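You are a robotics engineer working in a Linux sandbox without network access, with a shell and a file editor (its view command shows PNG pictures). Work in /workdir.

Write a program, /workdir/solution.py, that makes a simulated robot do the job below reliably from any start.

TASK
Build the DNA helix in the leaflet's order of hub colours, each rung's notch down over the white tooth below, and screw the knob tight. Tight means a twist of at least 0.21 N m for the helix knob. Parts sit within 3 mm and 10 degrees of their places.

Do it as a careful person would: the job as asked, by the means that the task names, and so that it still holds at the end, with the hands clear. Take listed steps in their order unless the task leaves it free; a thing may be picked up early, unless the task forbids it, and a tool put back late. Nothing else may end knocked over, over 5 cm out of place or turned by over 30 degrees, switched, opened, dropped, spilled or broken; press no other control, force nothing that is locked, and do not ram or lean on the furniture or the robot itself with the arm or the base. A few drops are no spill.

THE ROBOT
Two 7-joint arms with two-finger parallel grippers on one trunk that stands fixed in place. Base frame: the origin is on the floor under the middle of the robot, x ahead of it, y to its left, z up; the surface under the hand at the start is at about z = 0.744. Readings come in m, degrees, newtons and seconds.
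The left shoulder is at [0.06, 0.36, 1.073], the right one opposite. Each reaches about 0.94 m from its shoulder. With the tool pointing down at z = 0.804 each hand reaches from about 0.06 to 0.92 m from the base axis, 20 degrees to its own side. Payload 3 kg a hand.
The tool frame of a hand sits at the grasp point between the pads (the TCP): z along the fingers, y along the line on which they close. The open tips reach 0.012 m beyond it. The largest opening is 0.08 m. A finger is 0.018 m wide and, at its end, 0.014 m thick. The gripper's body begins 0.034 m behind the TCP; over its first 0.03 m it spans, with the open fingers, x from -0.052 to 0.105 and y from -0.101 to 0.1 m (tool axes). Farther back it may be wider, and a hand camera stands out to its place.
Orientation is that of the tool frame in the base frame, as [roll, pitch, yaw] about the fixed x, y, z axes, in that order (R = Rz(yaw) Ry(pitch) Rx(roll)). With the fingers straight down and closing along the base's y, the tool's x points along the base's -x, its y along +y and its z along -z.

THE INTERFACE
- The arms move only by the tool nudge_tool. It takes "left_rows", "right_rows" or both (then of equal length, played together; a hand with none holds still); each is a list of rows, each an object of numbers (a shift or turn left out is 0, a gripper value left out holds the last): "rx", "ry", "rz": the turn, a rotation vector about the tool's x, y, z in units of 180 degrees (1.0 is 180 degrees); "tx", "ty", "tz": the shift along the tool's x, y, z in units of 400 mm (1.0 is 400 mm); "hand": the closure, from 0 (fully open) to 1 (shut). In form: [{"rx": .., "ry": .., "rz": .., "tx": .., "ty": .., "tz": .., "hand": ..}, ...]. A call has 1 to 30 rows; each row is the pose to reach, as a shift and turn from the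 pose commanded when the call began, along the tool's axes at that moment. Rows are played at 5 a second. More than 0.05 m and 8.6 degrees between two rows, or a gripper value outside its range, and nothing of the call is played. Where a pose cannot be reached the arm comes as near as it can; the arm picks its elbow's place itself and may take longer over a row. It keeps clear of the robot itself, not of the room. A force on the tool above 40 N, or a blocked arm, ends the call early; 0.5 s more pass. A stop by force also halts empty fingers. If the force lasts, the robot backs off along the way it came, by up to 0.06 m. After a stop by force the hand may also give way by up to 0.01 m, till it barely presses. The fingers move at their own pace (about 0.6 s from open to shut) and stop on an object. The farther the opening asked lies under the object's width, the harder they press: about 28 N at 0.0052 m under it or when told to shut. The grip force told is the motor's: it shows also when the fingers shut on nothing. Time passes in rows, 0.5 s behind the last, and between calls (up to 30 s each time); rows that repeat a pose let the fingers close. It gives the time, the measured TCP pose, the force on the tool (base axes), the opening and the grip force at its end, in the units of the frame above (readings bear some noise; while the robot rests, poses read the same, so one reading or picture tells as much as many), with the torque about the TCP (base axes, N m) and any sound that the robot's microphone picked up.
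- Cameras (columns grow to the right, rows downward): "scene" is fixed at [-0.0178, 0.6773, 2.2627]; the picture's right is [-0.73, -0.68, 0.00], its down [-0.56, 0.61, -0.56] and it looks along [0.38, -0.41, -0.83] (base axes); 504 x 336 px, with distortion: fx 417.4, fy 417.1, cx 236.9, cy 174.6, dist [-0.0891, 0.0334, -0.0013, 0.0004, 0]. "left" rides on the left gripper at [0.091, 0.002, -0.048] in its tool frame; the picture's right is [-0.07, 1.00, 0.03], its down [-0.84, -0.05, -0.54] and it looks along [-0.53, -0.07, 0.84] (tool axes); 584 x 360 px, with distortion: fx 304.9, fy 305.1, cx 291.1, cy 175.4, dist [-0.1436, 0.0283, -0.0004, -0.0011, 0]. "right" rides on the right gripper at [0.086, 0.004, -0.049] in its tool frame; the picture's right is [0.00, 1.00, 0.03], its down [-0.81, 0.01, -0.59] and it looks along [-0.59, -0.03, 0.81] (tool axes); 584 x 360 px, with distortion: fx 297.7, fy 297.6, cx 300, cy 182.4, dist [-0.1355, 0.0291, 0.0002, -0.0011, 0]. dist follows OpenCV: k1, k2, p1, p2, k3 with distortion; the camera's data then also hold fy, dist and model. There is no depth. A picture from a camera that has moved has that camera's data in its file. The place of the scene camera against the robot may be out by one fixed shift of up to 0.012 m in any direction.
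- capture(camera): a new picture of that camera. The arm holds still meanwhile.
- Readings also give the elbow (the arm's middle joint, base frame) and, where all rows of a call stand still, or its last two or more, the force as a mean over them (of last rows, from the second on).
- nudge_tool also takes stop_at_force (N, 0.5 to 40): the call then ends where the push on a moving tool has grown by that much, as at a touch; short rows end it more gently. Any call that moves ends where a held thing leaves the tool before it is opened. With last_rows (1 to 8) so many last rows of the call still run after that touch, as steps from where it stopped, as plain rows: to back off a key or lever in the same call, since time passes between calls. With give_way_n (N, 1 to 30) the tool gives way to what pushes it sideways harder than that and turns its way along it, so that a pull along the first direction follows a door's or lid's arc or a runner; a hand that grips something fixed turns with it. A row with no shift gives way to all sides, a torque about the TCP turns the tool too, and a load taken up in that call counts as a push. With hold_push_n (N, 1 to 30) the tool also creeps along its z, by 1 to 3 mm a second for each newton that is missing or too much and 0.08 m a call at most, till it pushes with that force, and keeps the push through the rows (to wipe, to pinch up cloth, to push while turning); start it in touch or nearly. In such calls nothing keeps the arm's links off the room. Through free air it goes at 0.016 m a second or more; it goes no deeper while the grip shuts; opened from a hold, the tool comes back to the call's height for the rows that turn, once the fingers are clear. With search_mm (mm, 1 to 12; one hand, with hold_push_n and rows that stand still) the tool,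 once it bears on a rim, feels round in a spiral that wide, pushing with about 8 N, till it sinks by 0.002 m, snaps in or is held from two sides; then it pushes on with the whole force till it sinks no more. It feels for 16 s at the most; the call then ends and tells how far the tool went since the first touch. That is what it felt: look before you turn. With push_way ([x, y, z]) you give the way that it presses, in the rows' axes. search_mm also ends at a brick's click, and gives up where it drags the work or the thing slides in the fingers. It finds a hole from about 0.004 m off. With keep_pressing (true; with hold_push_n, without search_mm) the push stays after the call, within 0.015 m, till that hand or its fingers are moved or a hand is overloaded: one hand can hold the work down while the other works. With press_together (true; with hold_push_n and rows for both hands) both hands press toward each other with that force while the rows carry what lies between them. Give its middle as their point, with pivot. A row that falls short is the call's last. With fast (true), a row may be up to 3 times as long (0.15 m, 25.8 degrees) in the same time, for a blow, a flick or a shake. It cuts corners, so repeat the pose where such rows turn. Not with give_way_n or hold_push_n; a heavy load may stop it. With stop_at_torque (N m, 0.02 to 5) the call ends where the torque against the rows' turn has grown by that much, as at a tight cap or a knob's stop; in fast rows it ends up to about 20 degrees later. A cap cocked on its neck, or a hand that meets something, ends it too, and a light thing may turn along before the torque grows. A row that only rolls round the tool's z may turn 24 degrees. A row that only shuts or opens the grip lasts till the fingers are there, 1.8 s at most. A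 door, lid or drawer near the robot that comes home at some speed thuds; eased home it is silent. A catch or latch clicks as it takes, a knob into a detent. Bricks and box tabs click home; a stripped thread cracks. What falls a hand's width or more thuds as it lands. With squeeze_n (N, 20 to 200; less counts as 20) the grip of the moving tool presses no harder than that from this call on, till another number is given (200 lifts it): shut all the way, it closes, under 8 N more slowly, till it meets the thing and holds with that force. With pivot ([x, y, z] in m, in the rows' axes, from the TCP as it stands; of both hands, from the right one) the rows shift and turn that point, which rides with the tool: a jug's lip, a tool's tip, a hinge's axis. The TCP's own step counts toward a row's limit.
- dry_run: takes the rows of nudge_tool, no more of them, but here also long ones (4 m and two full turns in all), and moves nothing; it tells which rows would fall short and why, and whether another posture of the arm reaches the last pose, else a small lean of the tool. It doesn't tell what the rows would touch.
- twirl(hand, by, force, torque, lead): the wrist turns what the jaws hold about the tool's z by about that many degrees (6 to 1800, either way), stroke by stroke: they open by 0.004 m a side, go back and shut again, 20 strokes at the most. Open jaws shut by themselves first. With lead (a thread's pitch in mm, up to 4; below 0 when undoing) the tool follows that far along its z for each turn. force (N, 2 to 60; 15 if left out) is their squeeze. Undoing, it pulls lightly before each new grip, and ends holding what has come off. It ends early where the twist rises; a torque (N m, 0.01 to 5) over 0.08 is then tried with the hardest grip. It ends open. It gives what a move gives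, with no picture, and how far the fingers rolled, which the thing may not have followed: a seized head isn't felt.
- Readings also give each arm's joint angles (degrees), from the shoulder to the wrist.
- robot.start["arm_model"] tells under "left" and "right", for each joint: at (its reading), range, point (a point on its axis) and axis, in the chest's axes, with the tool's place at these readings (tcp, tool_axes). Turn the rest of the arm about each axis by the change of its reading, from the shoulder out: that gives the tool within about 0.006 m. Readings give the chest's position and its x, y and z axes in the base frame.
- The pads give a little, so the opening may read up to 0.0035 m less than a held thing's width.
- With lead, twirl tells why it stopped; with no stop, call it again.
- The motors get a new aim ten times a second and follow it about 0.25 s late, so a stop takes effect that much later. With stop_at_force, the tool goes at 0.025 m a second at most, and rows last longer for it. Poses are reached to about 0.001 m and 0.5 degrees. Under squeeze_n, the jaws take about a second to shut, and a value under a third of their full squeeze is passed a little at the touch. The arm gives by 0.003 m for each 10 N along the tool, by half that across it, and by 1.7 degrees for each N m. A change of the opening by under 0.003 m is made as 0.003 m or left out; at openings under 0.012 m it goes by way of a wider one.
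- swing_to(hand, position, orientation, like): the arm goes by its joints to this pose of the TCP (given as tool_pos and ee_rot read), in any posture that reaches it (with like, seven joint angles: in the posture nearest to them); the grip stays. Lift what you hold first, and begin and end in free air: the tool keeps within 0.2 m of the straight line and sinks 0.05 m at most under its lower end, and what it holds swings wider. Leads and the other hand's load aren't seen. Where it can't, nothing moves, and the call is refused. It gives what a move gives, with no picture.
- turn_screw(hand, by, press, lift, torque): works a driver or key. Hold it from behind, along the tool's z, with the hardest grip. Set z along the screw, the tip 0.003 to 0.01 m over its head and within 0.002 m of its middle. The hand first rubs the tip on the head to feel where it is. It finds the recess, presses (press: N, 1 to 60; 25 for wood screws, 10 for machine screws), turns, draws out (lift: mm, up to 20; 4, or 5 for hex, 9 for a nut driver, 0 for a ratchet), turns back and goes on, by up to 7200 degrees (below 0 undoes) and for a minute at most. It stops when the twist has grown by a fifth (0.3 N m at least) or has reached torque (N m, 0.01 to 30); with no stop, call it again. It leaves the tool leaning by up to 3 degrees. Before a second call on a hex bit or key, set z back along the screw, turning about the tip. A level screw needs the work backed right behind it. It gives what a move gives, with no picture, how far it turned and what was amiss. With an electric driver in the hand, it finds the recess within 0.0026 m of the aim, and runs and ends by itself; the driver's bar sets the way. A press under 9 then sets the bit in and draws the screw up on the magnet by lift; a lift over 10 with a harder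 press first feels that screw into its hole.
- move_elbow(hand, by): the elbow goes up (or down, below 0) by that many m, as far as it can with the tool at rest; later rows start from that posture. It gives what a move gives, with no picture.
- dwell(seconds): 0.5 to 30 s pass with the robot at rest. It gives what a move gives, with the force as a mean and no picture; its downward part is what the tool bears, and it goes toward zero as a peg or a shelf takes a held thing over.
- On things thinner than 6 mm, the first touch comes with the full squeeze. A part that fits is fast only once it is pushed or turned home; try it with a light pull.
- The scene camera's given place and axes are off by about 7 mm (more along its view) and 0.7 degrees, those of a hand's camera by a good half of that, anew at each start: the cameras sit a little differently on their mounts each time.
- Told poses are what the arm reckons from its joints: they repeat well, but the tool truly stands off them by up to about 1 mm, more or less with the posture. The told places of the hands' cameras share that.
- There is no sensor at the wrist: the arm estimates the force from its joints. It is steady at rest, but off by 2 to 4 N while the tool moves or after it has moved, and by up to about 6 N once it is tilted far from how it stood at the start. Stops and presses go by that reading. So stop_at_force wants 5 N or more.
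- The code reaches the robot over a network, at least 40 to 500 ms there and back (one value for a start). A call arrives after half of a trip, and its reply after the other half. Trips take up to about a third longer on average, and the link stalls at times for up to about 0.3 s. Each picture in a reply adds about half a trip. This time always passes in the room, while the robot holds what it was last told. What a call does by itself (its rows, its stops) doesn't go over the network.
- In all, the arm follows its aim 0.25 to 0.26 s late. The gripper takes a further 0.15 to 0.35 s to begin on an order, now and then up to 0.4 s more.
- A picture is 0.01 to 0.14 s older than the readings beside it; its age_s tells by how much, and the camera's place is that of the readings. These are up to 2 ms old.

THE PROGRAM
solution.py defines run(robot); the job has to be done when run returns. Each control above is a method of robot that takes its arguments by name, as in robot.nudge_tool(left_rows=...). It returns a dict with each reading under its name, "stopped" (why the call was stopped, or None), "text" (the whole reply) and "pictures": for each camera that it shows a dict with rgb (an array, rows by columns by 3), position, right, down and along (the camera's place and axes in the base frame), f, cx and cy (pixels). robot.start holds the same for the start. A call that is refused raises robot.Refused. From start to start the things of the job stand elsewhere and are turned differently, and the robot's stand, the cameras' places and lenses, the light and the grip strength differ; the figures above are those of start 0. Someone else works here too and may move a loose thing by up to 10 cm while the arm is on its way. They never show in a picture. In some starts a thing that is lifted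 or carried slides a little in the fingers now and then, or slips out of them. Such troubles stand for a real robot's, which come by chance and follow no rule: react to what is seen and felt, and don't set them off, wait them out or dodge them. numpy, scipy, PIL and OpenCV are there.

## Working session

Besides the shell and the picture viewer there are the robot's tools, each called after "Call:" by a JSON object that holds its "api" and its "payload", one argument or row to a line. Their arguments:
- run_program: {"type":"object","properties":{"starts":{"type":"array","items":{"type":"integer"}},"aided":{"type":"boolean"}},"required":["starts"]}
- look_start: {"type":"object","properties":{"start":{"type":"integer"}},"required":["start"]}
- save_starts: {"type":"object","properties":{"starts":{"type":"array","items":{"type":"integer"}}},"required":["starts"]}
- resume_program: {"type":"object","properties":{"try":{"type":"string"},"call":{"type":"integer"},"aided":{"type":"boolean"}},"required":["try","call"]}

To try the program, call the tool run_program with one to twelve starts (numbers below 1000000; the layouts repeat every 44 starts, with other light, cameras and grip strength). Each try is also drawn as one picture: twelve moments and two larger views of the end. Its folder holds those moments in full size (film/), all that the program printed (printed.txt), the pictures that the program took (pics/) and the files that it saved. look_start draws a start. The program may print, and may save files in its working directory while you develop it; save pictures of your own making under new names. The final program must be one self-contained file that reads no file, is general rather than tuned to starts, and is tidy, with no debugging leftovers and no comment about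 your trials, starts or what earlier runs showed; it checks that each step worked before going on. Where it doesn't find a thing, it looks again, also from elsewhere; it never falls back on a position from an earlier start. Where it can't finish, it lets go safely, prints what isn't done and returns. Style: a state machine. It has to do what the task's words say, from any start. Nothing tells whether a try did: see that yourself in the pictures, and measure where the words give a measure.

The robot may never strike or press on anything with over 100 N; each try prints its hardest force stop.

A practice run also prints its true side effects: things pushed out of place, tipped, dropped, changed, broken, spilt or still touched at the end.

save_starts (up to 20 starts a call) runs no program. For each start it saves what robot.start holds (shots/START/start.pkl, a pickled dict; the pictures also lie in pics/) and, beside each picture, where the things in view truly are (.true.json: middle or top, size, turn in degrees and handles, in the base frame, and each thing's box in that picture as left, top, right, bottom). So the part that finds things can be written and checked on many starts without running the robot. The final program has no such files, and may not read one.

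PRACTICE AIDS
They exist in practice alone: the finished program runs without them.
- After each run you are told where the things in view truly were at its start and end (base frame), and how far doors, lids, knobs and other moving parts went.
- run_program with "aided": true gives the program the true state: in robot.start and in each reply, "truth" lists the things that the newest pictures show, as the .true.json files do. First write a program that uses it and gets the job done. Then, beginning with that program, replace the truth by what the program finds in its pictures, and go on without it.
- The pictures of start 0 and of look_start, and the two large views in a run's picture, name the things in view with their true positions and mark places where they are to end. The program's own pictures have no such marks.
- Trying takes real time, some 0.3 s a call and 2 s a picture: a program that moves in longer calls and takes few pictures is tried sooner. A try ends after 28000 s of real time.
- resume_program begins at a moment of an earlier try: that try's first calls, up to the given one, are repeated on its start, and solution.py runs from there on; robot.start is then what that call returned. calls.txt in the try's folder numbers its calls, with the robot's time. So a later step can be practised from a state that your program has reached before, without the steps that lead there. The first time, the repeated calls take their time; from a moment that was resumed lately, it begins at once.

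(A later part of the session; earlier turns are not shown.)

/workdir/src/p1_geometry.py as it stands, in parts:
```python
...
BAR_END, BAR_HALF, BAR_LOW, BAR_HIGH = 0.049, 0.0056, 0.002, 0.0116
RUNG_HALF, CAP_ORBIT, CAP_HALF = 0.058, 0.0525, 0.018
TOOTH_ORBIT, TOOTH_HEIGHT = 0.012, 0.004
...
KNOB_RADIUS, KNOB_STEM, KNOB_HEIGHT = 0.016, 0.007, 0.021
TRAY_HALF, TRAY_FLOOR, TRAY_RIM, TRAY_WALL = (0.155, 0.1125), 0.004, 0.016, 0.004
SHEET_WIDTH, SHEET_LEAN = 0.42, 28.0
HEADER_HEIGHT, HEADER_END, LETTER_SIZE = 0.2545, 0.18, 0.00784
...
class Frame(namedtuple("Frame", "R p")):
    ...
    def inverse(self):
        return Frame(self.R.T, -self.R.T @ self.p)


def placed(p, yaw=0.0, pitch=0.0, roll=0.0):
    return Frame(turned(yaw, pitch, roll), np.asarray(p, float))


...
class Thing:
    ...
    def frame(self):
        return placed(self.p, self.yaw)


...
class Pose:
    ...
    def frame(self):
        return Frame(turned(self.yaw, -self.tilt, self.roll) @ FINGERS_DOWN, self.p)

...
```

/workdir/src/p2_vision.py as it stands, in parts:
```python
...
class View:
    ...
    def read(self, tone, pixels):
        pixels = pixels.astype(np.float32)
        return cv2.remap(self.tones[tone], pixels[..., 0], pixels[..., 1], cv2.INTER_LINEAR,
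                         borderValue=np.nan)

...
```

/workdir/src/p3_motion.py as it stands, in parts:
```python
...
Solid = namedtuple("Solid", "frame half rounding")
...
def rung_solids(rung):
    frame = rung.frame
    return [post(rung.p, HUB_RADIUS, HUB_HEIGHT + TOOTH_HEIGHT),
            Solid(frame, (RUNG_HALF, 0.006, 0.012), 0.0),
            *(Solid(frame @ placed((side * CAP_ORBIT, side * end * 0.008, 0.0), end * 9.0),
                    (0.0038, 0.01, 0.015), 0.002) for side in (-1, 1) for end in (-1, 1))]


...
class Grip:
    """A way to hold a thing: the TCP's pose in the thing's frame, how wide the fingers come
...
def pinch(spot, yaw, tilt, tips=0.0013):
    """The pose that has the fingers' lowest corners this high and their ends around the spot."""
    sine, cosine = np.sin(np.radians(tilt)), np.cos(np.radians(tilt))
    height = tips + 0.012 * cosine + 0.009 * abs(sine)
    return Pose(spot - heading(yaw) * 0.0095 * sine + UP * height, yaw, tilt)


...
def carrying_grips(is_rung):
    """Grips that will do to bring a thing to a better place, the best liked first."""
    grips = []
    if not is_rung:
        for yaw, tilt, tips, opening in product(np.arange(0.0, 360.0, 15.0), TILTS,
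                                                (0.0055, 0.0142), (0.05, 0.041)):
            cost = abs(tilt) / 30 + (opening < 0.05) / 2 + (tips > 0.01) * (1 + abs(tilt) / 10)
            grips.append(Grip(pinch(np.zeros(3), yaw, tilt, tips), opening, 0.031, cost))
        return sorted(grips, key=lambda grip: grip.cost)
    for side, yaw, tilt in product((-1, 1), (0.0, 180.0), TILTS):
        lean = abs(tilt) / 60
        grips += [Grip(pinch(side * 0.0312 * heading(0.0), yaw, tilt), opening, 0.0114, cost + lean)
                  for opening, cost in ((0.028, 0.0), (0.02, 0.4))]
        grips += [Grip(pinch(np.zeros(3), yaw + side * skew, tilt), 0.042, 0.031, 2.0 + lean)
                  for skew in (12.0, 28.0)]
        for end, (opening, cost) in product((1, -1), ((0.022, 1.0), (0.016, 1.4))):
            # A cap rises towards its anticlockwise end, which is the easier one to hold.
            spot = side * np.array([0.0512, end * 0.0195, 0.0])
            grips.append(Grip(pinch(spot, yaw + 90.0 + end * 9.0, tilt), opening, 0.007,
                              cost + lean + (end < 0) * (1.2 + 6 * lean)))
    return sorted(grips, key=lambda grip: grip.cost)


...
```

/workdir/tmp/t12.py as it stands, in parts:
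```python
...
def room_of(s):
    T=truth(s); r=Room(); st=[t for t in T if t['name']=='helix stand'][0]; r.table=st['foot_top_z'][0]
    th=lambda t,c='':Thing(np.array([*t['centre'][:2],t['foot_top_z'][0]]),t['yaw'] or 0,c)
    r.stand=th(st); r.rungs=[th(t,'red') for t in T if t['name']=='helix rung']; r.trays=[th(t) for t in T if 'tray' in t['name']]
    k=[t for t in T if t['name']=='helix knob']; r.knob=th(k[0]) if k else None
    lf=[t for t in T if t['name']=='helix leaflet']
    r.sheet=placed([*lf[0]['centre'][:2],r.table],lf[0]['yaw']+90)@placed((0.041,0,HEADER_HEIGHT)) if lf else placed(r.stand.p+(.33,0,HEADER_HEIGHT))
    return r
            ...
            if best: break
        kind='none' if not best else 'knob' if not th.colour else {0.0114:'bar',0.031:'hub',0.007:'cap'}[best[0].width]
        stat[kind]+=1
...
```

View /workdir/tmp/m1.png

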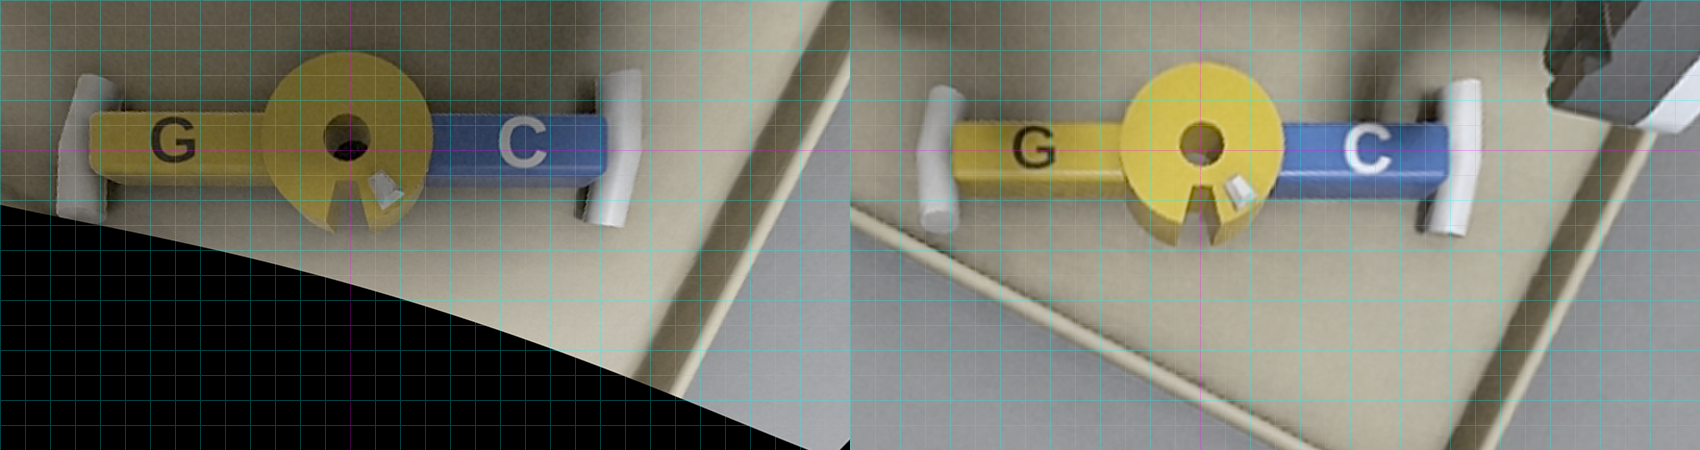

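```bash
cd /workdir && python - <<'EOF'
s=open('/workdir/src/p1_geometry.py').read()
s=s.replace("RUNG_HALF, CAP_ORBIT, CAP_HALF = 0.058, 0.0525, 0.018","RUNG_HALF, CAP_ORBIT, CAP_HALF = 0.058, 0.053, 0.0165")
s=s.replace("0.004, 0.016, 0.004\n","0.004, 0.016, 0.003\n")
open('/workdir/src/p1_geometry.py','w').write(s)
s=open('/workdir/src/p3_motion.py').read()
s=s.replace('''            Solid(frame, (RUNG_HALF, 0.006, 0.012), 0.0),
            *(Solid(frame @ placed((side * CAP_ORBIT, side * end * 0.008, 0.0), end * 9.0),
                    (0.0038, 0.01, 0.015), 0.002) for side in (-1, 1) for end in (-1, 1))]''','''            Solid(frame, (CAP_ORBIT, 0.006, 0.012), 0.0),
            *(Solid(frame @ placed((side * CAP_ORBIT, 0.0, 0.0)), (0.005, CAP_HALF, 0.015), 0.003)
              for side in (-1, 1))]''')
s=s.replace('''            spot = side * np.array([0.0512, end * 0.0195, 0.0])
            grips.append(Grip(pinch(spot, yaw + 90.0 + end * 9.0, tilt), opening, 0.007,
''','''            spot = side * np.array([CAP_ORBIT - 0.0005, end * 0.018, 0.0])
            grips.append(Grip(pinch(spot, yaw + 90.0, tilt), opening, 0.008,
''')
s=s.replace("((0.022, 1.0), (0.016, 1.4))","((0.024, 1.0), (0.018, 1.4))")
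s=s.replace("for opening, cost in ((0.028, 0.0), (0.02, 0.4))]","for opening, cost in ((0.028, 0.0), (0.021, 0.3), (0.018, 0.7))]")
open('/workdir/src/p3_motion.py','w').write(s)
s=open('tmp/t12.py').read()
s=s.replace("0.007:'cap'","0.008:'cap'")
open('tmp/t12.py','w').write(s)
EOF
python tmp/t12.py
cat > tmp/t14.py <<'EOF'
__name__='x'
exec(open('/workdir/tmp/t12.py').read())
for s in (25,33):
    r=room_of(s); k=r.knob; print(s,k.p,r.table,[ (t.frame.inverse()(k.p)) for t in r.trays], r.sheet.inverse()(k.p))
EOF
python tmp/t14.py
```

```text
2 [('none', 'red', [0.0701, 0.0013, 1.7333333333333332])]
3 [('cap', 'red', (14.0, 3.8))]
4 [('cap', 'red', (8.0, 1.5))]
19 [('cap', 'red', (0.0, 2.2))]
25 [('none', 'knob', [0.0164, -0.0035, 5.1])]
27 [('cap', 'red', (0.0, 2.2))]
33 [('cap', 'red', (0.0, 2.2)), ('none', 'knob', [0.0519, -0.0092, 5.1])]
1001 [('cap', 'red', (0.0, 2.2)), ('none', 'knob', [0.0529, -0.0084, 5.1])]
Counter({'bar': 476, 'knob': 48, 'cap': 33, 'none': 4}) 4.617702007293701
25 [ 0.911 -0.275  0.753] 0.749 [array([0.0679, 0.0831, 0.004 ]), array([0.5299, 0.1484, 0.004 ])] [-0.102  -0.232  -0.2505]
33 [ 0.87  -0.218  0.742] 0.742 [array([0.4421, 0.2284, 0.    ]), array([-0.0052,  0.1455,  0.    ])] [-0.099  -0.219  -0.2545]
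```

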